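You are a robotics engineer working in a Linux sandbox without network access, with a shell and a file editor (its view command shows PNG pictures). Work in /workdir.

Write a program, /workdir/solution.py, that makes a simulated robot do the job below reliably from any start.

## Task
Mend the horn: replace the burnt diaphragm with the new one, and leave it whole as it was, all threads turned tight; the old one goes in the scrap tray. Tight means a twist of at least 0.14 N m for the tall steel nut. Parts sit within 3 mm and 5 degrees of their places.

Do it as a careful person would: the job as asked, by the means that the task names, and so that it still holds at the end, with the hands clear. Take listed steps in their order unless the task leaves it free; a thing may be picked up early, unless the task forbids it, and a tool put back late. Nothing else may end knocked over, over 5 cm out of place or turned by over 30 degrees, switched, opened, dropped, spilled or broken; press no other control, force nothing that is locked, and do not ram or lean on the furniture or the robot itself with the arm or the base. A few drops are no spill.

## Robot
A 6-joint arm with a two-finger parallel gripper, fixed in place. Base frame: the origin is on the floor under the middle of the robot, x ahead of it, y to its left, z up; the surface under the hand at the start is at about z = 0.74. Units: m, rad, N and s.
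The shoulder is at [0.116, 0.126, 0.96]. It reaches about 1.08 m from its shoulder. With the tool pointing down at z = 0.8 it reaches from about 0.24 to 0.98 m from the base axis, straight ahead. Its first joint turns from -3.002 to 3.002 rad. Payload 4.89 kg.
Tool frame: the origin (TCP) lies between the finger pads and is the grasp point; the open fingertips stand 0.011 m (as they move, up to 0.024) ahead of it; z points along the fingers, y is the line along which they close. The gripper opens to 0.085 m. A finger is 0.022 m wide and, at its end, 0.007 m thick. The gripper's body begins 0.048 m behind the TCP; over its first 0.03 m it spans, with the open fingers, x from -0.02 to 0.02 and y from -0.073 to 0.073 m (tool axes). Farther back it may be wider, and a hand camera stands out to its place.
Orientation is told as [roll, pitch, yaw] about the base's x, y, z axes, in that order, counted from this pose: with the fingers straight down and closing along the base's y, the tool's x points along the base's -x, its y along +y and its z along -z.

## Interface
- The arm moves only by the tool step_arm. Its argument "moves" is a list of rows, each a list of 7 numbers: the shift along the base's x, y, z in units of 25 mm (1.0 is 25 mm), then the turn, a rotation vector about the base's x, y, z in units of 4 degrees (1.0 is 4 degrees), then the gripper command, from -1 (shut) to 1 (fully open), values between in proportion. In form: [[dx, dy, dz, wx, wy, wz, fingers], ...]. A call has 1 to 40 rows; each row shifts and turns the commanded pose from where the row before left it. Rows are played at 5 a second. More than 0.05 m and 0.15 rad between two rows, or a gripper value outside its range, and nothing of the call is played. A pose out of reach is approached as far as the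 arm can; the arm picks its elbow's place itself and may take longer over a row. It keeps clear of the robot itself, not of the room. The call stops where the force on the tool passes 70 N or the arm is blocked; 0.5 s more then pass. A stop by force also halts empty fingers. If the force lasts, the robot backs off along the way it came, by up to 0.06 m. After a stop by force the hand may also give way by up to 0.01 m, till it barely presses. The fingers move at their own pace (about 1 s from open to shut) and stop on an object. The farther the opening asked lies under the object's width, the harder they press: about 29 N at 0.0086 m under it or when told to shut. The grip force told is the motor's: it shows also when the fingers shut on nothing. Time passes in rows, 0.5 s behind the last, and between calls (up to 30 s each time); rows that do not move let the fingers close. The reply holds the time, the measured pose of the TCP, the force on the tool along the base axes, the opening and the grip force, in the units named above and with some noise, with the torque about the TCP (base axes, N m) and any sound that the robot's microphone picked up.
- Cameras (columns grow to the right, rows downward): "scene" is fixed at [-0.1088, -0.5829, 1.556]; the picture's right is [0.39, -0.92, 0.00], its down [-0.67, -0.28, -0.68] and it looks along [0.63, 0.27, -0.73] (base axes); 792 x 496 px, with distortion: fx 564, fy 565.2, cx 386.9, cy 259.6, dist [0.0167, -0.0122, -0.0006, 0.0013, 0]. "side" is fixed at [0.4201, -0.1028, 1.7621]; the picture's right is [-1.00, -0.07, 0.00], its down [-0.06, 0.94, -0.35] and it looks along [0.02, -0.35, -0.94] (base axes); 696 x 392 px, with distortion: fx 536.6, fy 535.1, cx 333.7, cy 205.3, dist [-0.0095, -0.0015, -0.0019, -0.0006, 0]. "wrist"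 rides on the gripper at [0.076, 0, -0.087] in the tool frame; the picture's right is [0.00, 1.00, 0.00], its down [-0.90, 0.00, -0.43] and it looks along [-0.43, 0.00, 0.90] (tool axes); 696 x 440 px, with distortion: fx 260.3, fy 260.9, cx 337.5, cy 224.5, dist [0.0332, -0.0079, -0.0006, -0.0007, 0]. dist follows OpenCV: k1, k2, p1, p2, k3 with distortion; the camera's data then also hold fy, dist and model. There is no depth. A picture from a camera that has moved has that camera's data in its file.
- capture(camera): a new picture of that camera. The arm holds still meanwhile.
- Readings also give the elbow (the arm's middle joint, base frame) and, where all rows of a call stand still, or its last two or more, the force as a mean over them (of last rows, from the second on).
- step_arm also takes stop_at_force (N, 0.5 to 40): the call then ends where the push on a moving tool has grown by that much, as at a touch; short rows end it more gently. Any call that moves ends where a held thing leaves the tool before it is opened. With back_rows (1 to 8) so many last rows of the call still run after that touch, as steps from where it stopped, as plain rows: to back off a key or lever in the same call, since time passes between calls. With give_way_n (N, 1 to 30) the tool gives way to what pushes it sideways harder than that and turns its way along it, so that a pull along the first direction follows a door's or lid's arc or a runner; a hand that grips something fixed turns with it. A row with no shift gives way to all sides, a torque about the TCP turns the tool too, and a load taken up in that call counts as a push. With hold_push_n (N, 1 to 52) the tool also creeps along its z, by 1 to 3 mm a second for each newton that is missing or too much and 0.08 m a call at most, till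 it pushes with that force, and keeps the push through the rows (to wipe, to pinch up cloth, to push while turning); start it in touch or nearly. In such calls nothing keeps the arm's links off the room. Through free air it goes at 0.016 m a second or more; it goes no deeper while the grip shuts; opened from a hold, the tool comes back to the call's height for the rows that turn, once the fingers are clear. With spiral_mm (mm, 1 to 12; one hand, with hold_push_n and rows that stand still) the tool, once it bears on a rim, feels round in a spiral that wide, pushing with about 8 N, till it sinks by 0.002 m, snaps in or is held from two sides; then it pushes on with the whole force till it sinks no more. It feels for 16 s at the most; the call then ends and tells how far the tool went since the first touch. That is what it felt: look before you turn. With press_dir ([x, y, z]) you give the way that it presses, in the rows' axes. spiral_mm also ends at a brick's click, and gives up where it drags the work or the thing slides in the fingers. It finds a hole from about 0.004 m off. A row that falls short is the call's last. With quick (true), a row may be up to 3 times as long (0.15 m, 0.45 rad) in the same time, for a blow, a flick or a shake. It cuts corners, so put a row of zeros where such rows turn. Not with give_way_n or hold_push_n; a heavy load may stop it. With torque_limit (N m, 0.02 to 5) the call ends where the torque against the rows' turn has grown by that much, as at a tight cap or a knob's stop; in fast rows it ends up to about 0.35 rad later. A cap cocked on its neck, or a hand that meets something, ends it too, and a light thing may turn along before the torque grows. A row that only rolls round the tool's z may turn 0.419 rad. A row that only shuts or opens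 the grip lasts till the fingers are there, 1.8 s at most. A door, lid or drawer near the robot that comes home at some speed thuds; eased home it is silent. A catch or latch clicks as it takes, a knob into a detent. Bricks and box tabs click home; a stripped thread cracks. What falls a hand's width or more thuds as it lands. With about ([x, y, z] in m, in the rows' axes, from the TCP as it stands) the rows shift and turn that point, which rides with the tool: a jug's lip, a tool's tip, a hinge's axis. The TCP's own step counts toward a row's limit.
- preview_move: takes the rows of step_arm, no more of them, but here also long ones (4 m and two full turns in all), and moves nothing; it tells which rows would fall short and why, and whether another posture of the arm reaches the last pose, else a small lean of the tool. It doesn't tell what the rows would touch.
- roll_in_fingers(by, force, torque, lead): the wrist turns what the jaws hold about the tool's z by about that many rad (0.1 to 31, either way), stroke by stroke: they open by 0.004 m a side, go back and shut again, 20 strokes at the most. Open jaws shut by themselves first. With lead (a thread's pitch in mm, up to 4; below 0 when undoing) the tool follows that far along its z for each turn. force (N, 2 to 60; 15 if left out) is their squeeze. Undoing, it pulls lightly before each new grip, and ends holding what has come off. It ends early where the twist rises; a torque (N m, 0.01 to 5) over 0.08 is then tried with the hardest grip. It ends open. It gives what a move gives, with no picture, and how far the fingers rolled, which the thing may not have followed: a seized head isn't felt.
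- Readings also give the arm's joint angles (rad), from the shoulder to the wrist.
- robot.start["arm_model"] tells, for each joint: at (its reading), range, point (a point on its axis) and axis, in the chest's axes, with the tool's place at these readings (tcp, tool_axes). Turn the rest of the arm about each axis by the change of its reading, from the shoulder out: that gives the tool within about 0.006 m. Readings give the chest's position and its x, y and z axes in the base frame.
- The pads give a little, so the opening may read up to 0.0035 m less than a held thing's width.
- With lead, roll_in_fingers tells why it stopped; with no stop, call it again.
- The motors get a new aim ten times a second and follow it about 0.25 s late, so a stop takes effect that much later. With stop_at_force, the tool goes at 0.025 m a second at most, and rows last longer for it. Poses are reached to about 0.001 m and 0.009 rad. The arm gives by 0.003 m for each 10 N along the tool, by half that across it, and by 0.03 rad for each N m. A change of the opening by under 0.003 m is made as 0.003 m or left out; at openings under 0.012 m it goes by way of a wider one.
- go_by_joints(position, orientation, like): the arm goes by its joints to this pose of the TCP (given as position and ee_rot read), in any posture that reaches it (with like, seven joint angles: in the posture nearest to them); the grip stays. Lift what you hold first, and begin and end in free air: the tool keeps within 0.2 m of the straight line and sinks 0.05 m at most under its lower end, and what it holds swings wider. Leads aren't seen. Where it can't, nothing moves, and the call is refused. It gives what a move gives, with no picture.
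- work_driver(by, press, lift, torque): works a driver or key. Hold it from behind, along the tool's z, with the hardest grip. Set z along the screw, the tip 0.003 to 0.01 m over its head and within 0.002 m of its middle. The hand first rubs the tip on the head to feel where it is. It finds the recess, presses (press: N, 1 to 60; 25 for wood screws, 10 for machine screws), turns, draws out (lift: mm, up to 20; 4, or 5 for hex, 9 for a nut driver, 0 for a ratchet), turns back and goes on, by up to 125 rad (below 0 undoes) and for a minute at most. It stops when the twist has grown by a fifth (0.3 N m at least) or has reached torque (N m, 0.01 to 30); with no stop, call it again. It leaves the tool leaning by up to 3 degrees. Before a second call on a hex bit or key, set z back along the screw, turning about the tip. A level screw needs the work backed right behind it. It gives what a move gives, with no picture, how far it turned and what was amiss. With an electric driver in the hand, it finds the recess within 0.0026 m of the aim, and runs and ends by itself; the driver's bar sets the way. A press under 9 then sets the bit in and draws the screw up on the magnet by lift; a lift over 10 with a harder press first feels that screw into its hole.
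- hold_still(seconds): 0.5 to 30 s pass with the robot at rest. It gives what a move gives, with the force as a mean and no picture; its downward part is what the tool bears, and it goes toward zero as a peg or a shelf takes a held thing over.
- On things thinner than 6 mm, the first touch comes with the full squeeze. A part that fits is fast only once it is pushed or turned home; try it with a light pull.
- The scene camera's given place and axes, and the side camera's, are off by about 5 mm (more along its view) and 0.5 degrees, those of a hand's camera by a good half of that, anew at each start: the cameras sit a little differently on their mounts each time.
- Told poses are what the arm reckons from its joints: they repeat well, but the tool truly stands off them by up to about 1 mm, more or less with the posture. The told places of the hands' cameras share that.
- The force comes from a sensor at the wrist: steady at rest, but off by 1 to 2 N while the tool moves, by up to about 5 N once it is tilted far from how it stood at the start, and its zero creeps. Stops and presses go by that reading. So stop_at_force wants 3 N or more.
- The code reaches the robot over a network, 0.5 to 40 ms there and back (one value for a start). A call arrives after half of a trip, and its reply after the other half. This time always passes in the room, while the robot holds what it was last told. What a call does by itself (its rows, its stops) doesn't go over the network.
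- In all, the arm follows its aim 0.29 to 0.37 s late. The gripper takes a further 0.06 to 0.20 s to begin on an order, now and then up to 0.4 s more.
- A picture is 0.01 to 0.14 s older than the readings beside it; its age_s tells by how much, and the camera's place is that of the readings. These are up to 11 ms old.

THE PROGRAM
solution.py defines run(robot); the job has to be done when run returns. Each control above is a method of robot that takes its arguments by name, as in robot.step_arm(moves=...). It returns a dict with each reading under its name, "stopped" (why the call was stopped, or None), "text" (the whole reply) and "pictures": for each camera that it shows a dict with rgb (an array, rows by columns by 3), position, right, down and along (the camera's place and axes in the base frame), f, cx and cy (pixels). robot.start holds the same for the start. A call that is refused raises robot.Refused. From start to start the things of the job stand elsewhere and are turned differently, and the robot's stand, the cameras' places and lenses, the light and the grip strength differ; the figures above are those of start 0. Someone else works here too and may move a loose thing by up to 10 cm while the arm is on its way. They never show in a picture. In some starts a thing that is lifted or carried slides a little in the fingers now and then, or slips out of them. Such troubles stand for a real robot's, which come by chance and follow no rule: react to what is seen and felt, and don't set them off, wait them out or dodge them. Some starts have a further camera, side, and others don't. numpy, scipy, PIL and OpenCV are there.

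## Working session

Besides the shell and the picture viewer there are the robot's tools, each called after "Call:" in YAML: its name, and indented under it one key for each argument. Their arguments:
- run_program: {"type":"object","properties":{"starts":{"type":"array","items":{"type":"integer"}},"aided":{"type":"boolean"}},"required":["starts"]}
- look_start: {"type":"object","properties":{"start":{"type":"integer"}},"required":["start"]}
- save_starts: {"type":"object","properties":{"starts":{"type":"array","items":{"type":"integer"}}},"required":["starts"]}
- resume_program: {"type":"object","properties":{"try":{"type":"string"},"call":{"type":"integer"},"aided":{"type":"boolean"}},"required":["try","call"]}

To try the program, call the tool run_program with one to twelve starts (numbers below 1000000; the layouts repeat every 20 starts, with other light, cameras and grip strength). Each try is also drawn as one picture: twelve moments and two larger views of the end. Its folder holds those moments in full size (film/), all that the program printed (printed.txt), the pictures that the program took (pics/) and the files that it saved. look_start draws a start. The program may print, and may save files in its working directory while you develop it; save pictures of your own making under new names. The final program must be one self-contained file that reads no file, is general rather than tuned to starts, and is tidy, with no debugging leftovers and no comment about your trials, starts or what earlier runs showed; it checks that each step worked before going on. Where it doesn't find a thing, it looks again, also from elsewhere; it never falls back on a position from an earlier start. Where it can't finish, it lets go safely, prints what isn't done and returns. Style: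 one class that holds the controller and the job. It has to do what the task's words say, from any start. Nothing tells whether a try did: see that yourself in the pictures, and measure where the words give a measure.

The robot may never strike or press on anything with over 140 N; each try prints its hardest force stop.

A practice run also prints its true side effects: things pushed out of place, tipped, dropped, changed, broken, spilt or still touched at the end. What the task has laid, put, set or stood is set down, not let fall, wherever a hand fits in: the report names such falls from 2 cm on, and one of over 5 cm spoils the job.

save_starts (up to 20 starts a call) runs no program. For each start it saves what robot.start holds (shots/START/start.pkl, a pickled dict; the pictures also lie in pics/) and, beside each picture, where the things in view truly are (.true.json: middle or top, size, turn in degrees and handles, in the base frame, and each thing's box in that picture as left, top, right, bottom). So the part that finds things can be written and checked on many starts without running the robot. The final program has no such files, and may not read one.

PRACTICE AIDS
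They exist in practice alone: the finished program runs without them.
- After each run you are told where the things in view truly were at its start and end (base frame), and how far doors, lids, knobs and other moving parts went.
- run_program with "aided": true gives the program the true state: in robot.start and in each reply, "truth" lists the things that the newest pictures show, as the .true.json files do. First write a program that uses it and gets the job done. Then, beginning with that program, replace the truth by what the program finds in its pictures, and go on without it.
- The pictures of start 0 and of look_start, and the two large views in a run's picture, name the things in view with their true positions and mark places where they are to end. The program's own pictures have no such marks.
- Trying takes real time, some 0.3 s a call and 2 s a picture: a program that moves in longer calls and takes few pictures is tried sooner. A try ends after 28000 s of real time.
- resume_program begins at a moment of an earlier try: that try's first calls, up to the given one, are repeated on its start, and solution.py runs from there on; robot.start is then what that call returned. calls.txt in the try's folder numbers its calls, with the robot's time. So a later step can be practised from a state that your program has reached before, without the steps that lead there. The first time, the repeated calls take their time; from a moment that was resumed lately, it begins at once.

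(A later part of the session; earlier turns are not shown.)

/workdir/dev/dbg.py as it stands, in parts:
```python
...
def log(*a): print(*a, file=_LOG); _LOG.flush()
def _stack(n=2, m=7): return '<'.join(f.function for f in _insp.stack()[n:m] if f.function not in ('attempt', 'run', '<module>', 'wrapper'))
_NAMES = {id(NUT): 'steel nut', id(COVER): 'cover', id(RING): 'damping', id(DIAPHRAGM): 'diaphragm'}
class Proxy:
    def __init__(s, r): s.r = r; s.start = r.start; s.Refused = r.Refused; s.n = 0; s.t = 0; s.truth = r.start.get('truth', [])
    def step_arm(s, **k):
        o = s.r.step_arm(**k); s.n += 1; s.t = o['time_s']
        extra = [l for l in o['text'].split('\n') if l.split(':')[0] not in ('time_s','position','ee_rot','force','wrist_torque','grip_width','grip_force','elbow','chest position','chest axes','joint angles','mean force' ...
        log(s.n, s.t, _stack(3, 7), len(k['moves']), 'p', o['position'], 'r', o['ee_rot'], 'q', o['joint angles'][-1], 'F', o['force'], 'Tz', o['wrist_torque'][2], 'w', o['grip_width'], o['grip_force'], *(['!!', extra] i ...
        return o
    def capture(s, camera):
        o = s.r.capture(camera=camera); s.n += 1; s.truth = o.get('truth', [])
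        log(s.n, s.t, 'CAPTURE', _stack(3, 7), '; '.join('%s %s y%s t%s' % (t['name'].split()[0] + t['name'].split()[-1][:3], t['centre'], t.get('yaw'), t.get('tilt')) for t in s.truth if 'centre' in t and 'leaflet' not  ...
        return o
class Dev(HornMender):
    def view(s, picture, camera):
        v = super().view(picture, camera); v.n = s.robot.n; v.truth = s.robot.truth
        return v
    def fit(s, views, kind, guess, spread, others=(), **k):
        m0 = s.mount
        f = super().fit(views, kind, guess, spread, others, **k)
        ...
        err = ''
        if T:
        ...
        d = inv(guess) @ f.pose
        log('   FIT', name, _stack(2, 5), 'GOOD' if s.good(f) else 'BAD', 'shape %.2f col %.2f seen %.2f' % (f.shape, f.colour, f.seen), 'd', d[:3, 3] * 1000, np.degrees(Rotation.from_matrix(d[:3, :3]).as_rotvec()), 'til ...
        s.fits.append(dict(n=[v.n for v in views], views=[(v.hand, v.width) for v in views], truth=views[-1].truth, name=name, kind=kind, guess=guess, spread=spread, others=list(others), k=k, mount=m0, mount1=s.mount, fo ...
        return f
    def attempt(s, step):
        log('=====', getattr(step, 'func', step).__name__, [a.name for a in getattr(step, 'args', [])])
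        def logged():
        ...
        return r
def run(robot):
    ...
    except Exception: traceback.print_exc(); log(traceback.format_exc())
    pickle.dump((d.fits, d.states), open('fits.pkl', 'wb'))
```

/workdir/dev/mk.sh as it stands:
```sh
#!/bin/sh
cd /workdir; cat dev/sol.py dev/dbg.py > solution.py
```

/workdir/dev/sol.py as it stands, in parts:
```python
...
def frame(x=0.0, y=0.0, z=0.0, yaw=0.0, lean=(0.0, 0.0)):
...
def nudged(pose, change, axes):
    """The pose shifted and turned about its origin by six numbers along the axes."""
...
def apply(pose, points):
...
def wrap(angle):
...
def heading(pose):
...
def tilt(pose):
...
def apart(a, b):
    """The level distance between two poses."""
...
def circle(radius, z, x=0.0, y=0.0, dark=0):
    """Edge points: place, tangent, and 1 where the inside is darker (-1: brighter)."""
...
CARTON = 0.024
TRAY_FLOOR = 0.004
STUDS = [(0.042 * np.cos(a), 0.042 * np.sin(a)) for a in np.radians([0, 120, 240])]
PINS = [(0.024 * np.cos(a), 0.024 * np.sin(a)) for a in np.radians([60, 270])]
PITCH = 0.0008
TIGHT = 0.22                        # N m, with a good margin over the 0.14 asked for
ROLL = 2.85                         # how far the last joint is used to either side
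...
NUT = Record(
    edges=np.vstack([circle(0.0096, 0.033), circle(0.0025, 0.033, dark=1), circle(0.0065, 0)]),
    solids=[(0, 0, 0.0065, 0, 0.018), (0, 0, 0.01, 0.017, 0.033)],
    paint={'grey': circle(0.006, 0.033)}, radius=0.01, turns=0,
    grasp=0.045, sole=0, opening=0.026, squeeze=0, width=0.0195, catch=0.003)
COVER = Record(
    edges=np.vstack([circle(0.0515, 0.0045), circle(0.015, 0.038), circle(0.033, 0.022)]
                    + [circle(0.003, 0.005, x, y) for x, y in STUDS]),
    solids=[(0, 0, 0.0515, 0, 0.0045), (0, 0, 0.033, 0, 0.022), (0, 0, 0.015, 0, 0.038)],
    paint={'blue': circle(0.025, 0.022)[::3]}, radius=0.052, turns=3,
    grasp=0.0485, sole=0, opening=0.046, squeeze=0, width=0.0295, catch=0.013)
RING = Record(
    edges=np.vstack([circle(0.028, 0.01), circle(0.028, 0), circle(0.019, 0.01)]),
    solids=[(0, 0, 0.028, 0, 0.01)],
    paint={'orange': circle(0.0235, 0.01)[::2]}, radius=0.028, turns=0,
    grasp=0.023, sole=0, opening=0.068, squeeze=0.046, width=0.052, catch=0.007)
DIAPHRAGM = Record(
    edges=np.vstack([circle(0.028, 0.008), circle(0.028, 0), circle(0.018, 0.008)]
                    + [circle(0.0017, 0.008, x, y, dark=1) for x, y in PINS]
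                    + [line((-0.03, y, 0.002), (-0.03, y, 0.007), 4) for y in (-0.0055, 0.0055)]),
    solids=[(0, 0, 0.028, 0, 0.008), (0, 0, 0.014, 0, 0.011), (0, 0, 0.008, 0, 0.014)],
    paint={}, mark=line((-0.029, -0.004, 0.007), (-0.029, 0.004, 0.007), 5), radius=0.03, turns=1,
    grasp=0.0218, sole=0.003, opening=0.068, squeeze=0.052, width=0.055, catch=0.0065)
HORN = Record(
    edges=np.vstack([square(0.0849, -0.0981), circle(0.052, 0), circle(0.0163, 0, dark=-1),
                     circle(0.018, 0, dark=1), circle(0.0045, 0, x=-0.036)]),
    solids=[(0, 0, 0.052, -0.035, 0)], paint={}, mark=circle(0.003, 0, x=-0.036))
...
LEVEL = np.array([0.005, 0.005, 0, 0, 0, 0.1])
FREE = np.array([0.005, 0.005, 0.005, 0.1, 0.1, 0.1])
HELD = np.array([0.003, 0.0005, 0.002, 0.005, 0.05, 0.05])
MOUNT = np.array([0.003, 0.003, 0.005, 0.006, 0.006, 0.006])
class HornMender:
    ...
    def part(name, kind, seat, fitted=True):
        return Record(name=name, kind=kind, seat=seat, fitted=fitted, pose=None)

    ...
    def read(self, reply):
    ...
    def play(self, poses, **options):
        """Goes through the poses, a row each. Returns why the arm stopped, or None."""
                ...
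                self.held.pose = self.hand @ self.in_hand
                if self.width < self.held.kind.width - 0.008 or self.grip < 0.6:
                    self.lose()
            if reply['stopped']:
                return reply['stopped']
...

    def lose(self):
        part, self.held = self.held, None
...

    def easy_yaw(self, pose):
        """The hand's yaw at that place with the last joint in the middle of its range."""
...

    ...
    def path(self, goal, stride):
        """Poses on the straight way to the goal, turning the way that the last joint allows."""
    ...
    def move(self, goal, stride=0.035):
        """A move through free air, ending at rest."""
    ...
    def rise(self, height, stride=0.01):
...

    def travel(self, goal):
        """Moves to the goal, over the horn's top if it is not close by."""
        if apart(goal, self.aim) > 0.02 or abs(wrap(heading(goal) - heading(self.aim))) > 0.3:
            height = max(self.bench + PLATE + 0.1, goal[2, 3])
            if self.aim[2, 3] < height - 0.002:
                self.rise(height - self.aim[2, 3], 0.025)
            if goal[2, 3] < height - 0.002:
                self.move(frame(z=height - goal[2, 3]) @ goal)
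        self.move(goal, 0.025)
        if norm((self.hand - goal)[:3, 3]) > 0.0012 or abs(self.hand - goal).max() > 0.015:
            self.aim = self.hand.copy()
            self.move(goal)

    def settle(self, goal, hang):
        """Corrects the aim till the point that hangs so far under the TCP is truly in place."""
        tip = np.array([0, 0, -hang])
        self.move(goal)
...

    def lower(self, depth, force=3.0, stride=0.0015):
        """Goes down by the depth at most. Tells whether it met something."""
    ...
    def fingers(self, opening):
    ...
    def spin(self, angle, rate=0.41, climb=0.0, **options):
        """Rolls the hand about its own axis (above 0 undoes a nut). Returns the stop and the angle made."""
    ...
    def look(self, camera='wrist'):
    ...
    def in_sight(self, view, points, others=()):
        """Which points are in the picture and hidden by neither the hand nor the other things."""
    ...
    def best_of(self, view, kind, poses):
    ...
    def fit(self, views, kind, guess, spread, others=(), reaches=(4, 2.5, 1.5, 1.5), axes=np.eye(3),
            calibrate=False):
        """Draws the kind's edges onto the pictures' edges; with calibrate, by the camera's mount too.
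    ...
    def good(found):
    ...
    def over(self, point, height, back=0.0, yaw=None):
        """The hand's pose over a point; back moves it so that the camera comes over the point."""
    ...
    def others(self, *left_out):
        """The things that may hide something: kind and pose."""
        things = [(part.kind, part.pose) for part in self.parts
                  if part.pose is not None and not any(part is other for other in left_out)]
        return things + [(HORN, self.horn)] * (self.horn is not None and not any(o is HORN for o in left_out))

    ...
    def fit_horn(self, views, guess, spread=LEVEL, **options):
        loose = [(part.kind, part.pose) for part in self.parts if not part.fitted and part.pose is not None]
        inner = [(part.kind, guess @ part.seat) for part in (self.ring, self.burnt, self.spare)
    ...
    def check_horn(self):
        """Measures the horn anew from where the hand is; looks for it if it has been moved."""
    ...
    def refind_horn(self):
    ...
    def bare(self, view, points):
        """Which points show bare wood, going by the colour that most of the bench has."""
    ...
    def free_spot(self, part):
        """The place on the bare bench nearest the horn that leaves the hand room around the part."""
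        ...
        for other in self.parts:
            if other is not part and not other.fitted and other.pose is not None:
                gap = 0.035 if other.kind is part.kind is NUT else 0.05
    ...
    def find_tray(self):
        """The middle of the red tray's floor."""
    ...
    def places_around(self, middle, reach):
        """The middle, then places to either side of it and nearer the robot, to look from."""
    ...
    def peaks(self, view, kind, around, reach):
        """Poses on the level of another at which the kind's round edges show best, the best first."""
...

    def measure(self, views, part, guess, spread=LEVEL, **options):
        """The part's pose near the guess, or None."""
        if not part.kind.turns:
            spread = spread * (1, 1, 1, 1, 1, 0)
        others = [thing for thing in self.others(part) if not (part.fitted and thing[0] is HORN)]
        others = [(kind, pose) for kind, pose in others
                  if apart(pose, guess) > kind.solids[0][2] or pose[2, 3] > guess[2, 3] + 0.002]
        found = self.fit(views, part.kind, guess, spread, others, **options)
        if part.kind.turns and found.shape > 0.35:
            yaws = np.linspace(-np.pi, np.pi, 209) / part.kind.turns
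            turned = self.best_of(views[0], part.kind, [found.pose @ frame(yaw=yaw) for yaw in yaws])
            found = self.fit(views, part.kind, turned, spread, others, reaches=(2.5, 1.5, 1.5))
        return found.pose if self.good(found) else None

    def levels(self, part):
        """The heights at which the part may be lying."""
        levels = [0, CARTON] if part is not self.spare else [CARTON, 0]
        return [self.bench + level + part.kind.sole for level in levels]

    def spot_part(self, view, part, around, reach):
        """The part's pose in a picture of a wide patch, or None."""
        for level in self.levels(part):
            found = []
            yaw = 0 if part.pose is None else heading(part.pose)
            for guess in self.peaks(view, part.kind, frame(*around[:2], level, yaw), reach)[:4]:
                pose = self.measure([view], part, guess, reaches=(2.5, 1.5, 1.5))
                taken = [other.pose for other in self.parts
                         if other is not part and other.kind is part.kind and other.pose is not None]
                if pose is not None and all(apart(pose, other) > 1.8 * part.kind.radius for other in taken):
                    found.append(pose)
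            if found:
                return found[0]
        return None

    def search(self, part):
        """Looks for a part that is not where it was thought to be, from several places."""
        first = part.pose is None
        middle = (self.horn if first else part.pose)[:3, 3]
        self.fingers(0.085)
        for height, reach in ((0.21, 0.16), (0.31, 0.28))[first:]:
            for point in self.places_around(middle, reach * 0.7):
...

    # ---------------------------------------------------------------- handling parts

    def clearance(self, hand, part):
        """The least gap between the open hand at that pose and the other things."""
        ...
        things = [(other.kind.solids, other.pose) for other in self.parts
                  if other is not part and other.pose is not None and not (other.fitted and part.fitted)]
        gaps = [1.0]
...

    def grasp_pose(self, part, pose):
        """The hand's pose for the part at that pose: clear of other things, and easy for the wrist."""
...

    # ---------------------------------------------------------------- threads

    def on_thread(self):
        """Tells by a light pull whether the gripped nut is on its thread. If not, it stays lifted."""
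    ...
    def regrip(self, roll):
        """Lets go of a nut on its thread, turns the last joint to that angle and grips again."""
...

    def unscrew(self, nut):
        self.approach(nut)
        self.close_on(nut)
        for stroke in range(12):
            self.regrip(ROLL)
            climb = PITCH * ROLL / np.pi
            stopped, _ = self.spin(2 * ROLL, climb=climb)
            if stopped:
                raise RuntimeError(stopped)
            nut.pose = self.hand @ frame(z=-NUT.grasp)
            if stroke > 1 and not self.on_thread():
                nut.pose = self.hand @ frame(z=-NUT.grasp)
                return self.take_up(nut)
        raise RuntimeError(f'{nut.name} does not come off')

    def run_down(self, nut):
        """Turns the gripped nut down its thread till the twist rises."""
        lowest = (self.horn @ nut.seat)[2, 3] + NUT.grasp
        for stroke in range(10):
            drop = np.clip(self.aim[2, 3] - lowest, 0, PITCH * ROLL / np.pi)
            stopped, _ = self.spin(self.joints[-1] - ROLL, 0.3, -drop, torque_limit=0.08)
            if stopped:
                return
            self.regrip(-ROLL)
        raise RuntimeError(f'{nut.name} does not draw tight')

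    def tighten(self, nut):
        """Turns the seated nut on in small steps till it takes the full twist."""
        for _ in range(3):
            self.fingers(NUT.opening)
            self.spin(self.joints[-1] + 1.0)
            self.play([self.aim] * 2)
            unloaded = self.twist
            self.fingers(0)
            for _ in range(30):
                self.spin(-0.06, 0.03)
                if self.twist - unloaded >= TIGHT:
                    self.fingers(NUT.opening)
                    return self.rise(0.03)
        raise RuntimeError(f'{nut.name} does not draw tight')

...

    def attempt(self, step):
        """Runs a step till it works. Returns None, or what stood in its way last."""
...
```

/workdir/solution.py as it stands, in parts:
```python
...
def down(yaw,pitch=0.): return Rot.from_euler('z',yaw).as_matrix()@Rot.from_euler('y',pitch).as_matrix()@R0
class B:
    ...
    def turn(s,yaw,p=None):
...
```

```bash
cd /workdir && python - <<'EOF'
s=open('dev/sol.py').read()
def rep(a,b,c=1):
    global s
    assert s.count(a)>=1,a
    assert c!=1 or s.count(a)==1,(s.count(a),a)
    s=s.replace(a,b)
def swap(start,end,new):
    global s
    a=s.index(start); b=s.index(end,a); s=s[:a]+new+s[b:]
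rep("""TIGHT = 0.22  ""","""THREAD = 0.005                      # how far a nut runs down its stud
TIGHT = 0.22  """)
rep("squeeze=0, width=0.0195, catch=0.003","squeeze=0, widths=(0.016, 0.022), catch=0.003")
rep("squeeze=0, width=0.0295, catch=0.013","squeeze=0, widths=(0.027, 0.033), catch=0.013")
rep("squeeze=0.046, width=0.052,","squeeze=0.046, widths=(0.044, 0.059),")
rep("squeeze=0.052, width=0.055,","squeeze=0.052, widths=(0.053, 0.059),")
rep("circle(0.0096, 0.033)","circle(0.0094, 0.033)")
rep("HELD = np.array([0.003, 0.0005, 0.002, 0.005, 0.05, 0.05])","STEADY = np.array([0.003, 0.0005, 0, 0, 0, 0.05])\nSLID = np.array([0.003, 0.0005, 0.003, 0, 0.1, 0.05])")
rep("fitted=fitted, pose=None)","fitted=fitted, pose=None, lost=not fitted)")
rep("""                if self.width < self.held.kind.width - 0.008 or self.grip < 0.6:
                    self.lose()
""","""                if not self.gripping(self.held):
                    self.lose()
""")
swap("    def lose(self):","    def easy_yaw",'''    def gripping(self, part):
        least, most = part.kind.widths
        return least < self.width < most and self.grip > 0.6

    def lose(self):
        part, self.held = self.held, None
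        part.lost = True
        raise RuntimeError(f'{part.name} has left the fingers')

''')
swap("    def travel(","    def settle(",'''    def travel(self, goal):
        """Moves to the goal, over the horn's top if it is not close by, and feels its way down."""
        height = max(self.aim[2, 3], goal[2, 3])
        if apart(goal, self.aim) > 0.02 or abs(wrap(heading(goal) - heading(self.aim))) > 0.3:
            height = max(self.bench + CRUISE, goal[2, 3])
        if self.aim[2, 3] < height - 0.002:
            self.rise(height - self.aim[2, 3], 0.025)
        self.move(frame(z=height - goal[2, 3]) @ goal)
        if height > goal[2, 3] and self.lower(height - goal[2, 3], 6, 0.01):
            self.rise(height - self.aim[2, 3])
            raise RuntimeError('the hand met something on its way down')
        if norm((self.hand - goal)[:3, 3]) > 0.0012 or abs(self.hand - goal).max() > 0.015:
            self.aim = self.hand.copy()
            self.move(goal)

''')
rep("""TRAY_FLOOR = 0.004
""","""TRAY_FLOOR = 0.004
CRUISE = 0.215                      # the TCP's height over the bench at which a held part clears the horn
""")
rep("""                  if part.pose is not None and not any(part is other for other in left_out)]""","""                  if not part.lost and not any(part is other for other in left_out)]""")
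rep("if not part.fitted and part.pose is not None]","if not part.fitted and not part.lost]")
rep("if other is not part and not other.fitted and other.pose is not None:","if other is not part and not other.fitted and not other.lost:")
rep("if other is not part and other.pose is not None and not (other.fitted and part.fitted)]","if other is not part and not other.lost and not (other.fitted and part.fitted)]")
rep("""        things = [(part.kind, part.pose) for part in self.parts
                  if not part.lost and not any""","""        things = [(part.kind, part.pose) for part in self.parts
                  if part.pose is not None and not part.lost and not any""")
swap("    def measure(self","    # ---------------------------------------------------------------- handling parts",'''    def measure(self, views, part, guess, spread=LEVEL, **options):
        """The fit of the part near the guess."""
        if not part.kind.turns:
            spread = spread * (1, 1, 1, 1, 1, 0)
        on_horn = guess[2, 3] > self.horn[2, 3] - 0.01
        others = [(kind, pose) for kind, pose in self.others(part)
                  if apart(pose, guess) > kind.solids[0][2] or pose[2, 3] > guess[2, 3] + 0.004]
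        others = [thing for thing in others if not (on_horn and thing[0] is HORN)]
        found = self.fit(views, part.kind, guess, spread, others, **options)
        if part.kind.turns and found.shape > 0.35:
            yaws = np.linspace(-np.pi, np.pi, 209) / part.kind.turns
            turned = self.best_of(views[0], part.kind, [found.pose @ frame(yaw=yaw) for yaw in yaws])
            again = self.fit(views, part.kind, turned, spread, others, reaches=(2.5, 1.5, 1.5))
            found = max(found, again, key=lambda one: one.shape)
        return found

    def spot_part(self, views, part, around, reach):
        """The part's pose in pictures of a wide patch, or None."""
        yaw = 0 if part.pose is None else heading(part.pose)
        patches = [(frame(*around[:2], self.bench + level + part.kind.sole, yaw), reach) for level in (0, CARTON)]
        if part.pose is not None:
            patches += [(self.horn @ frame(z=level), 0.06) for level in (0, 0.008, 0.016, 0.024, 0.038)]
        taken = [other.pose for other in self.parts if other is not part and other.kind is part.kind and not other.lost]
        fits = [self.measure(views, part, guess, FREE, reaches=(4, 2.5, 1.5, 1.5))
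                for level, reach in patches for guess in self.peaks(views[0], part.kind, level, reach)[:3]]
        fits = [found for found in fits if self.good(found) and found.shape > 0.55 and found.seen > 0.35
                and all(norm((found.pose - other)[:3, 3]) > part.kind.radius for other in taken)]
        return max(fits, key=lambda found: found.shape).pose if fits else None

    def two_views(self, point, height):
        views = []
        for side in (-0.035, 0.035):
            self.travel(self.over(point, height, 0.05) @ frame(y=side))
            views.append(self.look())
        return views

    def search(self, part):
        """Looks for a part that is not where it was thought to be, from several places."""
        part.lost = True
        middle = (self.horn if part.pose is None else part.pose)[:3, 3]
        self.fingers(0.085)
        for point in self.places_around(middle, 0.2):
            pose = self.spot_part(self.two_views(point, self.bench + 0.3), part, point, 0.28)
            if pose is not None:
                part.pose, part.lost = pose, False
                self.locate(part)
                return
        raise RuntimeError(f'{part.name} is nowhere to be seen')

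    def locate(self, part):
        """Measures from close by how a part lies whose height is not known."""
        views = self.two_views(part.pose[:3, 3], part.pose[2, 3] + 0.09)
        found = self.measure(views, part, part.pose, FREE, reaches=(8, 5, 2.5, 1.5, 1.5))
        if not self.good(found):
            part.lost = True
            raise RuntimeError(f'{part.name} could not be made out from close by')
        part.pose = found.pose
        if tilt(found.pose) < 0.05:
            part.pose = frame(*found.pose[:3, 3], heading(found.pose))

''')
swap("    def grasp_pose(","    # ---------------------------------------------------------------- threads",'''    def grasp_pose(self, part):
        """The hand's pose for the part: clear of other things, and easy for the wrist."""
        pose = part.pose
        if part.kind is DIAPHRAGM:
            yaws = [0, np.pi]
        elif part.kind is RING and self.on_horn(part):
            yaws = heading(self.horn) - heading(pose) + np.array([0, np.pi])
        else:
            yaws = np.arange(0, 2 * np.pi, np.pi / (1.5 if part.kind is COVER else 12))

        def cost(yaw):
            hand = pose @ frame(z=part.kind.grasp, yaw=yaw)
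            rolls = [self.roll(hand)] + [self.roll(self.horn @ frame(yaw=yaw))] * (part is self.spare)
            roll = np.abs(rolls).max()
            return roll + 9 * (roll > ROLL) - 300 * min(self.clearance(hand, part), 0.012)
        return pose @ frame(z=part.kind.grasp, yaw=min(yaws, key=cost))

    def on_horn(self, part):
        return part.pose[2, 3] > self.horn[2, 3] - 0.01

    def approach(self, part):
        """Brings the open fingers around the part, going by a last close look."""
        for _ in range(4):
            if part.lost:
                self.search(part)
            self.travel(frame(z=0.03) @ self.grasp_pose(part))
            self.fingers(max(part.kind.opening, 0.06))
            found = self.measure([self.look()], part, part.pose, reaches=(8, 5, 2.5, 1.5, 1.5))
            if self.good(found):
                moved, part.pose = apart(found.pose, part.pose), found.pose
                if moved < 0.004:
                    break
            elif part.fitted:
                self.refind_horn()
            else:
                part.lost = True
        else:
            raise RuntimeError(f'{part.name} could not be made out from close by')
        self.opening = part.kind.opening
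        self.move(frame(z=0.02) @ self.grasp_pose(part))
        if self.lower(0.02, 4, 0.004):
            self.rise(0.03)
            raise RuntimeError(f'the fingers met something on their way to {part.name}')

    def close_on(self, part):
        self.fingers(part.kind.squeeze)
        if not self.gripping(part):
            self.fingers(part.kind.opening)
            self.rise(0.03)
            raise RuntimeError(f'the fingers did not close on {part.name}')

    def take_up(self, part):
        """Lifts the part that the fingers have closed on."""
        self.in_hand = inv(self.hand) @ part.pose
        self.in_hand[1, 3] = 0
        self.held, part.fitted = part, False
        self.play(self.path(frame(z=0.006) @ self.aim, 0.001))
        self.rise(0.014, 0.005)
        self.inspect()

    def pick(self, part):
        if self.held is not part:
            self.approach(part)
            self.close_on(part)
            self.take_up(part)

    def inspect(self):
        """Measures how the held part lies in the fingers.

        One camera hardly tells depth, so the part keeps its height in the hand unless it is seen to have slid.
        """
        part, view = self.held, self.look()
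        kind = part.kind
        if kind is RING:
            squash = np.r_[1, min(self.width / 0.056, 1), 1]
            kind = Record(edges=kind.edges * np.r_[squash, squash, 1], solids=[(0, 0, 0.024, 0, 0.01)],
                          paint={name: points[:, :3] * squash for name, points in kind.paint.items()})
        guess, axes = self.hand @ self.in_hand, self.hand[:3, :3]
        free = np.array([1, 1, 1, 1, 1, part.kind.turns > 0])
        found = self.fit([view], kind, guess, STEADY * free, axes=axes)
        if found.shape < 0.6 or apart(found.pose, guess) > 0.001:
            guess = self.best_of(view, kind, [
                nudged(guess, np.array([x, 0, z, 0, pitch, 0]), axes) for x in np.linspace(-0.006, 0.006, 9)
                for z in np.linspace(-0.01, 0.01, 15) for pitch in np.linspace(-0.24, 0.24, 9)])
            found = self.fit([view], kind, guess, SLID * free, axes=axes)
        if not self.good(found):
            raise RuntimeError(f'{part.name} is not in the fingers as it should be')
        part.pose = found.pose
        self.in_hand = inv(self.hand) @ found.pose

    def hand_for(self, pose):
        """The hand's pose that brings the held part to that pose."""
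        return pose @ inv(self.in_hand)

    def let_go(self):
        part, self.held = self.held, None
        self.fingers(part.kind.opening)
        self.rise(0.03)

    def set_down(self, point):
        """Stands the held part on the level surface at the point, and sees that it stays there."""
        part = self.held
        yaw = self.easy_yaw(frame(*point)) + heading(self.in_hand)
        pose = frame(*point[:2], point[2] + part.kind.sole, yaw)
        self.travel(frame(z=0.018) @ self.hand_for(pose))
        self.inspect()
        self.move(frame(z=0.005) @ self.hand_for(pose))
        if not self.lower(0.012):
            raise RuntimeError(f'{part.name} met nothing to stand on')
        pose[:2, 3] = part.pose[:2, 3]
        self.let_go()
        self.fingers(max(part.kind.opening, 0.06))
        found = self.measure([self.look()], part, pose)
        part.pose, part.lost = (found.pose, False) if self.good(found) else (pose, True)
        if part.lost:
            raise RuntimeError(f'{part.name} does not stand where it was set down')

    def park(self):
        """Sets the held part down on a spot of the bench that is seen to be bare."""
        part = self.held
        for _ in range(6):
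            spot = self.free_spot(part)
            self.travel(self.over(spot, self.bench + CRUISE, 0.04))
            view, points = self.look(), self.floor_plan.points
            near = np.flatnonzero(norm(points - spot, axis=1) < 0.12)
            near = near[self.in_sight(view, points[near], self.others())]
            self.floor_plan.free[near] = self.bare(view, points[near][:, None])[:, 0]
            under = norm(points - spot, axis=1) < part.kind.radius + 0.02
            if self.floor_plan.free[under].mean() > 0.97:
                return self.set_down(spot)
        raise RuntimeError(f'there is no room on the bench for {part.name}')

    def bring_to_seat(self, part):
        """Carries the held part over its seat, measuring the horn and the part on the way."""
        yaw = heading(self.in_hand)
        if part.kind.turns:
            yaw = 2 * np.pi / part.kind.turns * round(yaw * part.kind.turns / 2 / np.pi)
        seat = part.seat @ frame(yaw=yaw)
        self.travel(self.over(self.horn[:3, 3], self.bench + CRUISE, 0.04, heading(self.hand_for(self.horn @ seat))))
        self.check_horn()
        self.travel(frame(z=part.kind.catch + 0.02) @ self.hand_for(self.horn @ seat))
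        self.inspect()
        return self.horn @ seat

    def feel_in(self, part, seat, enough):
        """Lowers the held part onto its pins or studs, trying around, till it is that near its seat."""
        around = [(0, 0)] + [(radius * np.cos(a), radius * np.sin(a)) for radius, count in ((0.0008, 6), (0.0016, 10))
                             for a in np.arange(count) * 2 * np.pi / count]
        for x, y in around:
            self.settle(self.hand_for(frame(x, y, part.kind.catch + 0.003) @ seat), part.kind.grasp)
            self.lower(part.kind.catch + 0.007)
            if part is self.cover and enough < part.pose[2, 3] - seat[2, 3] < part.kind.catch - 0.002:
                self.play([self.aim] * 3, hold_push_n=12, spiral_mm=2)
            if part.pose[2, 3] - seat[2, 3] < enough:
                return
            self.rise(seat[2, 3] + part.kind.catch + 0.005 - part.pose[2, 3])
            self.inspect()
        raise RuntimeError(f'{part.name} does not go into its place')

''')
swap("    def unscrew(","    def attempt(",'''    def unscrew(self, nut):
        self.approach(nut)
        self.close_on(nut)
        for stroke in range(12):
            self.regrip(ROLL)
            stopped, _ = self.spin(2 * ROLL, climb=PITCH * ROLL / np.pi)
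            if stopped:
                raise RuntimeError(stopped)
            height = self.hand[2, 3]
            if stroke > 1 and not self.on_thread():
                nut.pose = self.hand @ frame(z=(self.horn @ nut.seat)[2, 3] + THREAD - height)
                return self.take_up(nut)
        raise RuntimeError(f'{nut.name} does not come off')

    def start_thread(self, nut):
        """Sets the held nut on its stud and gives it a first turn."""
        start = frame(z=THREAD) @ self.bring_to_seat(nut)
        start = start @ frame(yaw=self.roll(self.hand_for(start)) + ROLL)
        self.feel_in(nut, start, 0.002)
        self.move(frame(z=-0.0007) @ self.aim)
        self.spin(self.joints[-1] - ROLL, 0.3, -PITCH * ROLL / np.pi)
        if not self.on_thread():
            self.rise(0.015)
            raise RuntimeError(f'{nut.name} has not caught its thread')
        self.held, nut.fitted = None, True
        nut.pose = self.horn @ nut.seat
        self.fingers(NUT.opening)
        self.move(frame(*nut.pose[:2, 3], nut.pose[2, 3] + THREAD + NUT.grasp, heading(self.aim)))

    def draw_tight(self, nut):
        """Turns the nut between the open fingers down its thread till it is tight."""
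        lowest = (self.horn @ nut.seat)[2, 3] + NUT.grasp
        for _ in range(12):
            self.regrip(-ROLL)
            drop = np.clip(self.aim[2, 3] - lowest, 0, PITCH * ROLL / np.pi)
            stopped, _ = self.spin(self.joints[-1] - ROLL, 0.3, -drop, torque_limit=0.08)
            if stopped and self.takes_twist():
                return
        raise RuntimeError(f'{nut.name} does not draw tight')

    def takes_twist(self):
        """Turns the nut on in small steps. Tells whether it bore the full twist.

        A weak grip rides over the nut's corners before that; then it must have borne nearly as much twice.
        """
        self.fingers(NUT.opening)
        self.spin(self.joints[-1] + 1.0)
        unloaded = [self.twist for _ in range(3) if not self.play([self.aim])]
        self.fingers(0)
        twists = []
        while len(twists) < 20 and max(twists, default=0) < TIGHT:
            self.spin(-0.06, 0.03)
            twists.append(self.twist - np.mean(unloaded))
        self.fingers(NUT.opening)
        return max(twists) >= TIGHT or sorted(twists)[-2] >= 0.8 * TIGHT

    # ---------------------------------------------------------------- the job

    def take_off(self, part):
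        if part.fitted and part.kind is NUT:
            self.unscrew(part)
        else:
            self.pick(part)
        self.park()

    def scrap(self):
        self.pick(self.burnt)
        self.set_down(self.find_tray())

    def put_on(self, part):
        self.pick(part)
        seat = self.bring_to_seat(part)
        self.feel_in(part, seat, {id(COVER): 0.001, id(RING): 0.005}.get(id(part.kind), 0.0025))
        self.let_go()
        self.fingers(0.085)
        found = self.measure([self.look()], part, seat)
        if not self.good(found) or apart(found.pose, seat) > 0.002:
            part.lost = True
            raise RuntimeError(f'{part.name} is not seen in its place')
        part.pose, part.fitted = self.horn @ part.seat, True

    def screw_on(self, nut):
        if nut.fitted:
            self.approach(nut)
        else:
            self.pick(nut)
            self.start_thread(nut)
        self.draw_tight(nut)
        self.rise(0.03)

    def check_tight(self, nut):
        self.approach(nut)
        if not self.takes_twist():
            self.draw_tight(nut)
        self.rise(0.03)

''')
open('dev/sol.py','w').write(s)
d=open('dev/dbg.py').read()
d=d.replace("v.n = s.robot.n; v.truth = s.robot.truth\n","v.n = s.robot.n; v.truth = s.robot.truth\n        if camera == 'wrist': _VIEWS[v.n] = dict(picture={k: x for k, x in picture.items() if k != 'rgb'}, png=cv2.imencode('.png', picture['rgb'])[1], hand=v.hand, width=v.width, truth=v.truth)\n")
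d=d.replace("class Proxy:","_VIEWS = {}\nclass Proxy:").replace("pickle.dump((d.fits, d.states), open('fits.pkl', 'wb'))","pickle.dump((d.fits, d.states, _VIEWS), open('fits.pkl', 'wb'))")
d=d.replace("        log('   FIT', name,","        if 'spot_part' not in _stack(2, 5) or f.shape > 0.5: log('   FIT', name,")
d=d.replace("    def attempt(s, step):","""    def inspect(s):
        before = s.in_hand.copy(); part = s.held
        try: super().inspect()
        finally:
            name = _NAMES[id(part.kind)]; up = {'steel nut': .0165, 'cover': .019, 'damping': .005, 'diaphragm': .006}[name]
            T = [t for t in s.robot.truth if name in t['name'] and 'centre' in t]
            if T:
                t = min(T, key=lambda t: norm(s.hand[:3, 3] - t['centre'])); c = apply(inv(s.hand), np.array(t['centre']))
                log('   INHAND', name, 'true', c * 1000, 'yaw %.0f tilt %s' % (np.degrees(wrap(np.radians(t['yaw'] + 90) - heading(s.hand))), t['tilt']), 'before', apply(before, np.array([0, 0, up])) * 1000, 'after', apply(s.in_hand, np.array([0, 0, up])) * 1000, 'yaw %.1f tilt %.1f' % (np.degrees(heading(s.in_hand)), np.degrees(tilt(s.in_hand))))
    def attempt(s, step):""")
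open('dev/dbg.py','w').write(d)
EOF
sh dev/mk.sh; python -m pyflakes solution.py 2>/dev/null | head; python -c "import ast;ast.parse(open('solution.py').read())"
```

```text
(no output)
```

Call:
run_program:
  starts: [0,2,9,3,4,5]
  aided: true

```text
start 0: the program ran to its end; ended at 709 s after 397 calls; force stops 0; side effects: none; picture: runs/017_start0/film.png
truly, at the start (base frame, m): new diaphragm middle [0.412, -0.386, 0.773], turned -135.0 degrees; blue rear cover middle [0.597, -0.3, 0.864], turned -135.0 degrees; tall steel nut middle [0.626, -0.33, 0.866], turned -135.0 degrees; tall steel nut middle [0.608, -0.259, 0.866], turned -135.0 degrees; tall steel nut middle [0.556, -0.311, 0.866], turned -135.0 degrees; scrap tray top [0.273, -0.462, 0.744], turned -116.0 degrees; horn body middle [0.597, -0.3, 0.799], turned -135.0 degrees
truly, at the end (base frame, m): new diaphragm middle [0.412, -0.386, 0.773], turned -135.0 degrees; orange damping ring middle [0.397, -0.145, 0.745], turned -149.0 degrees; blue rear cover middle [0.567, -0.09, 0.759], turned -114.0 degrees; tall steel nut middle [0.446, -0.219, 0.756], turned 167.0 degrees; tall steel nut middle [0.487, -0.169, 0.756], turned 164.0 degrees; tall steel nut middle [0.407, -0.265, 0.756], turned 147.0 degrees; burnt diaphragm middle [0.702, -0.16, 0.749], turned -116.0 degrees; scrap tray top [0.273, -0.462, 0.744], turned -116.0 degrees; horn body middle [0.597, -0.3, 0.799], turned -135.0 degrees
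Trying again: nut 3 has left the fingers
Trying again: the damping ring has left the fingers
Trying again: the scrap tray is nowhere to be seen
Trying again: the scrap tray is nowhere to be seen
Trying again: the scrap tray is nowhere to be seen
Trying again: the scrap tray is nowhere to be seen
Trying again: the scrap tray is nowhere to be seen
Trying again: the scrap tray is nowhere to be seen
Stopped: the scrap tray is nowhere to be seen. Not done: scrapping the burnt diaphragm, putting on the new diaphragm, putting on the damping ring, putting on the cover, screwing on nut 1, screwing on nut 2, screwing on nut 3, checking nut 1, checking nut 2, checking nut 3

start 2: the program ran to its end; ended at 1172 s after 633 calls; force stops 0; side effects: none; picture: runs/017_start2/film.png
truly, at the start (base frame, m): new diaphragm middle [0.604, -0.392, 0.773], turned -86.0 degrees; blue rear cover middle [0.738, -0.229, 0.864], turned -135.0 degrees; tall steel nut middle [0.768, -0.259, 0.866], turned -135.0 degrees; tall steel nut middle [0.749, -0.189, 0.866], turned -135.0 degrees; tall steel nut middle [0.698, -0.24, 0.866], turned -135.0 degrees; scrap tray top [0.411, -0.389, 0.744], turned -141.0 degrees; rubber pad middle [0.322, -0.577, 0.762], turned -135.0 degrees; black thumb nut middle [0.361, -0.514, 0.75], turned -135.0 degrees; black thumb nut middle [0.395, -0.547, 0.75], turned -135.0 degrees; scrap tray middle [0.411, -0.389, 0.751], turned -141.0 degrees; ring transformer middle [0.257, -0.646, 0.755], turned -135.0 degrees; disc rest middle [0.353, -0.607, 0.75], turned -135.0 degrees; clamp disc middle [0.383, -0.638, 0.762], turned -135.0 degrees; blue relay middle [0.434, -0.578, 0.753], turned -143.0 degrees; wing nut middle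 [0.314, -0.703, 0.748], turned -105.0 degrees
truly, at the end (base frame, m): new diaphragm middle [0.74, -0.23, 0.851], turned -135.0 degrees; blue rear cover middle [0.74, -0.23, 0.864], turned -134.0 degrees; tall steel nut middle [0.769, -0.259, 0.866], turned -134.0 degrees; tall steel nut middle [0.75, -0.189, 0.866], turned -83.0 degrees; tall steel nut middle [0.699, -0.24, 0.866], turned 89.0 degrees; burnt diaphragm middle [0.411, -0.388, 0.753], turned -153.0 degrees; scrap tray top [0.411, -0.389, 0.744], turned -141.0 degrees; horn body middle [0.74, -0.229, 0.799], turned -135.0 degrees; green spares carton middle [0.604, -0.392, 0.752], turned -111.0 degrees; horn tweeter leaflet middle [0.884, -0.494, 0.873], turned -137.0 degrees; scrap tray middle [0.411, -0.389, 0.751], turned -141.0 degrees
The horn is mended.

start 9: the program ran to its end; ended at 1120 s after 629 calls; force stops 0; side effects: none; picture: runs/017_start9/film.png
truly, at the start (base frame, m): new diaphragm middle [0.589, 0.083, 0.773], turned -49.0 degrees; blue rear cover middle [0.584, 0.26, 0.864], turned -90.0 degrees; tall steel nut middle [0.626, 0.26, 0.866], turned -90.0 degrees; tall steel nut middle [0.563, 0.296, 0.866], turned -90.0 degrees; tall steel nut middle [0.563, 0.224, 0.866], turned -90.0 degrees; scrap tray top [0.469, -0.066, 0.744], turned -107.0 degrees; horn body middle [0.584, 0.26, 0.799], turned -90.0 degrees; green spares carton middle [0.589, 0.083, 0.752], turned -74.0 degrees; scrap tray middle [0.469, -0.066, 0.751], turned -107.0 degrees; horn tweeter leaflet middle [0.879, 0.176, 0.873], turned -76.0 degrees
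truly, at the end (base frame, m): new diaphragm middle [0.584, 0.26, 0.851], turned -90.0 degrees; blue rear cover middle [0.584, 0.261, 0.864], turned -90.0 degrees; tall steel nut middle [0.626, 0.26, 0.866], turned 11.0 degrees; tall steel nut middle [0.563, 0.296, 0.866], turned 16.0 degrees; tall steel nut middle [0.563, 0.224, 0.866], turned 4.0 degrees; burnt diaphragm middle [0.468, -0.065, 0.753], turned -118.0 degrees; scrap tray top [0.469, -0.066, 0.744], turned -107.0 degrees; horn body middle [0.584, 0.26, 0.799], turned -90.0 degrees; green spares carton middle [0.589, 0.083, 0.752], turned -74.0 degrees; horn tweeter leaflet middle [0.879, 0.176, 0.873], turned -76.0 degrees; scrap tray middle [0.469, -0.066, 0.751], turned -107.0 degrees
The horn is mended.

start 3: the program ran to its end; ended at 1151 s after 615 calls; force stops 0; side effects: none; picture: runs/017_start3/film.png
truly, at the start (base frame, m): new diaphragm middle [0.516, 0.072, 0.773], turned -67.0 degrees; blue rear cover middle [0.584, 0.26, 0.864], turned -90.0 degrees; tall steel nut middle [0.626, 0.26, 0.866], turned -90.0 degrees; tall steel nut middle [0.563, 0.296, 0.866], turned -90.0 degrees; tall steel nut middle [0.563, 0.224, 0.866], turned -90.0 degrees; scrap tray top [0.53, -0.06, 0.744], turned -70.0 degrees; horn body middle [0.584, 0.26, 0.799], turned -90.0 degrees
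truly, at the end (base frame, m): new diaphragm middle [0.585, 0.261, 0.851], turned -90.0 degrees; blue rear cover middle [0.585, 0.261, 0.864], turned -89.0 degrees; tall steel nut middle [0.626, 0.262, 0.866], turned 0.0 degrees; tall steel nut middle [0.563, 0.297, 0.866], turned 19.0 degrees; tall steel nut middle [0.564, 0.224, 0.866], turned -6.0 degrees; burnt diaphragm middle [0.531, -0.059, 0.753], turned -114.0 degrees; scrap tray top [0.53, -0.06, 0.744], turned -70.0 degrees; horn body middle [0.584, 0.261, 0.799], turned -89.0 degrees; green spares carton middle [0.516, 0.072, 0.752], turned -92.0 degrees; scrap tray middle [0.53, -0.06, 0.751], turned -70.0 degrees; horn tweeter leaflet middle [0.834, -0.021, 0.873], turned -81.0 degrees
The horn is mended.

start 4: the program ran to its end; ended at 588 s after 342 calls; force stops 0; side effects: none; picture: runs/017_start4/film.png
truly, at the start (base frame, m): new diaphragm middle [0.599, 0.154, 0.773], turned -44.0 degrees; blue rear cover middle [0.584, 0.31, 0.864], turned -90.0 degrees; tall steel nut middle [0.626, 0.31, 0.866], turned -90.0 degrees; tall steel nut middle [0.563, 0.346, 0.866], turned -90.0 degrees; tall steel nut middle [0.563, 0.274, 0.866], turned -90.0 degrees; scrap tray top [0.533, -0.005, 0.744], turned -79.0 degrees; horn body middle [0.584, 0.31, 0.799], turned -90.0 degrees
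truly, at the end (base frame, m): new diaphragm middle [0.599, 0.154, 0.773], turned -44.0 degrees; orange damping ring middle [0.479, 0.135, 0.745], turned -89.0 degrees; blue rear cover middle [0.414, 0.44, 0.759], turned -52.0 degrees; tall steel nut middle [0.419, 0.265, 0.756], turned 177.0 degrees; tall steel nut middle [0.428, 0.21, 0.756], turned 124.0 degrees; tall steel nut middle [0.413, 0.325, 0.756], turned -176.0 degrees; burnt diaphragm middle [0.339, 0.22, 0.749], turned -73.0 degrees; scrap tray top [0.533, -0.005, 0.744], turned -79.0 degrees; horn body middle [0.584, 0.31, 0.799], turned -90.0 degrees; green spares carton middle [0.599, 0.154, 0.752], turned -69.0 degrees; scrap tray middle [0.533, -0.005, 0.751], turned -79.0 degrees
Trying again: the scrap tray is nowhere to be seen
Trying again: the scrap tray is nowhere to be seen
Trying again: the scrap tray is nowhere to be seen
Trying again: the scrap tray is nowhere to be seen
Trying again: the scrap tray is nowhere to be seen
Trying again: the scrap tray is nowhere to be seen
Stopped: the scrap tray is nowhere to be seen. Not done: scrapping the burnt diaphragm, putting on the new diaphragm, putting on the damping ring, putting on the cover, screwing on nut 1, screwing on nut 2, screwing on nut 3, checking nut 1, checking nut 2, checking nut 3

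start 5: the program ran to its end; ended at 1120 s after 635 calls; force stops 0; side effects: none; picture: runs/017_start5/film.png
truly, at the start (base frame, m): new diaphragm middle [0.571, -0.327, 0.773], turned -88.0 degrees; blue rear cover middle [0.703, -0.194, 0.864], turned -135.0 degrees; tall steel nut middle [0.733, -0.223, 0.866], turned -135.0 degrees; tall steel nut middle [0.714, -0.153, 0.866], turned -135.0 degrees; tall steel nut middle [0.662, -0.205, 0.866], turned -135.0 degrees; scrap tray top [0.424, -0.364, 0.744], turned -135.0 degrees; rubber pad middle [0.287, -0.542, 0.762], turned -135.0 degrees; black thumb nut middle [0.326, -0.479, 0.75], turned -135.0 degrees; clamp disc middle [0.348, -0.602, 0.762], turned -135.0 degrees; black thumb nut middle [0.359, -0.512, 0.75], turned -135.0 degrees; ring transformer middle [0.222, -0.611, 0.755], turned -135.0 degrees; disc rest middle [0.317, -0.572, 0.75], turned -135.0 degrees; blue relay middle [0.399, -0.543, 0.753], turned -143.0 degrees; wing nut middle [0.279, -0.668, 0.748], turned -105.0 degrees; scrap tray middle [0.424, -0.364, 0.751], turned -135.0 degrees
truly, at the end (base frame, m): new diaphragm middle [0.703, -0.194, 0.851], turned -135.0 degrees; blue rear cover middle [0.702, -0.195, 0.864], turned -136.0 degrees; tall steel nut middle [0.732, -0.224, 0.866], turned -33.0 degrees; tall steel nut middle [0.714, -0.154, 0.866], turned -36.0 degrees; tall steel nut middle [0.662, -0.205, 0.866], turned -86.0 degrees; burnt diaphragm middle [0.425, -0.364, 0.753], turned -150.0 degrees; scrap tray top [0.424, -0.364, 0.744], turned -135.0 degrees; horn body middle [0.703, -0.194, 0.799], turned -135.0 degrees; green spares carton middle [0.571, -0.327, 0.752], turned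 -113.0 degrees; horn tweeter leaflet middle [0.85, -0.47, 0.873], turned -146.0 degrees; scrap tray middle [0.424, -0.364, 0.751], turned -135.0 degrees
The horn is mended.
```

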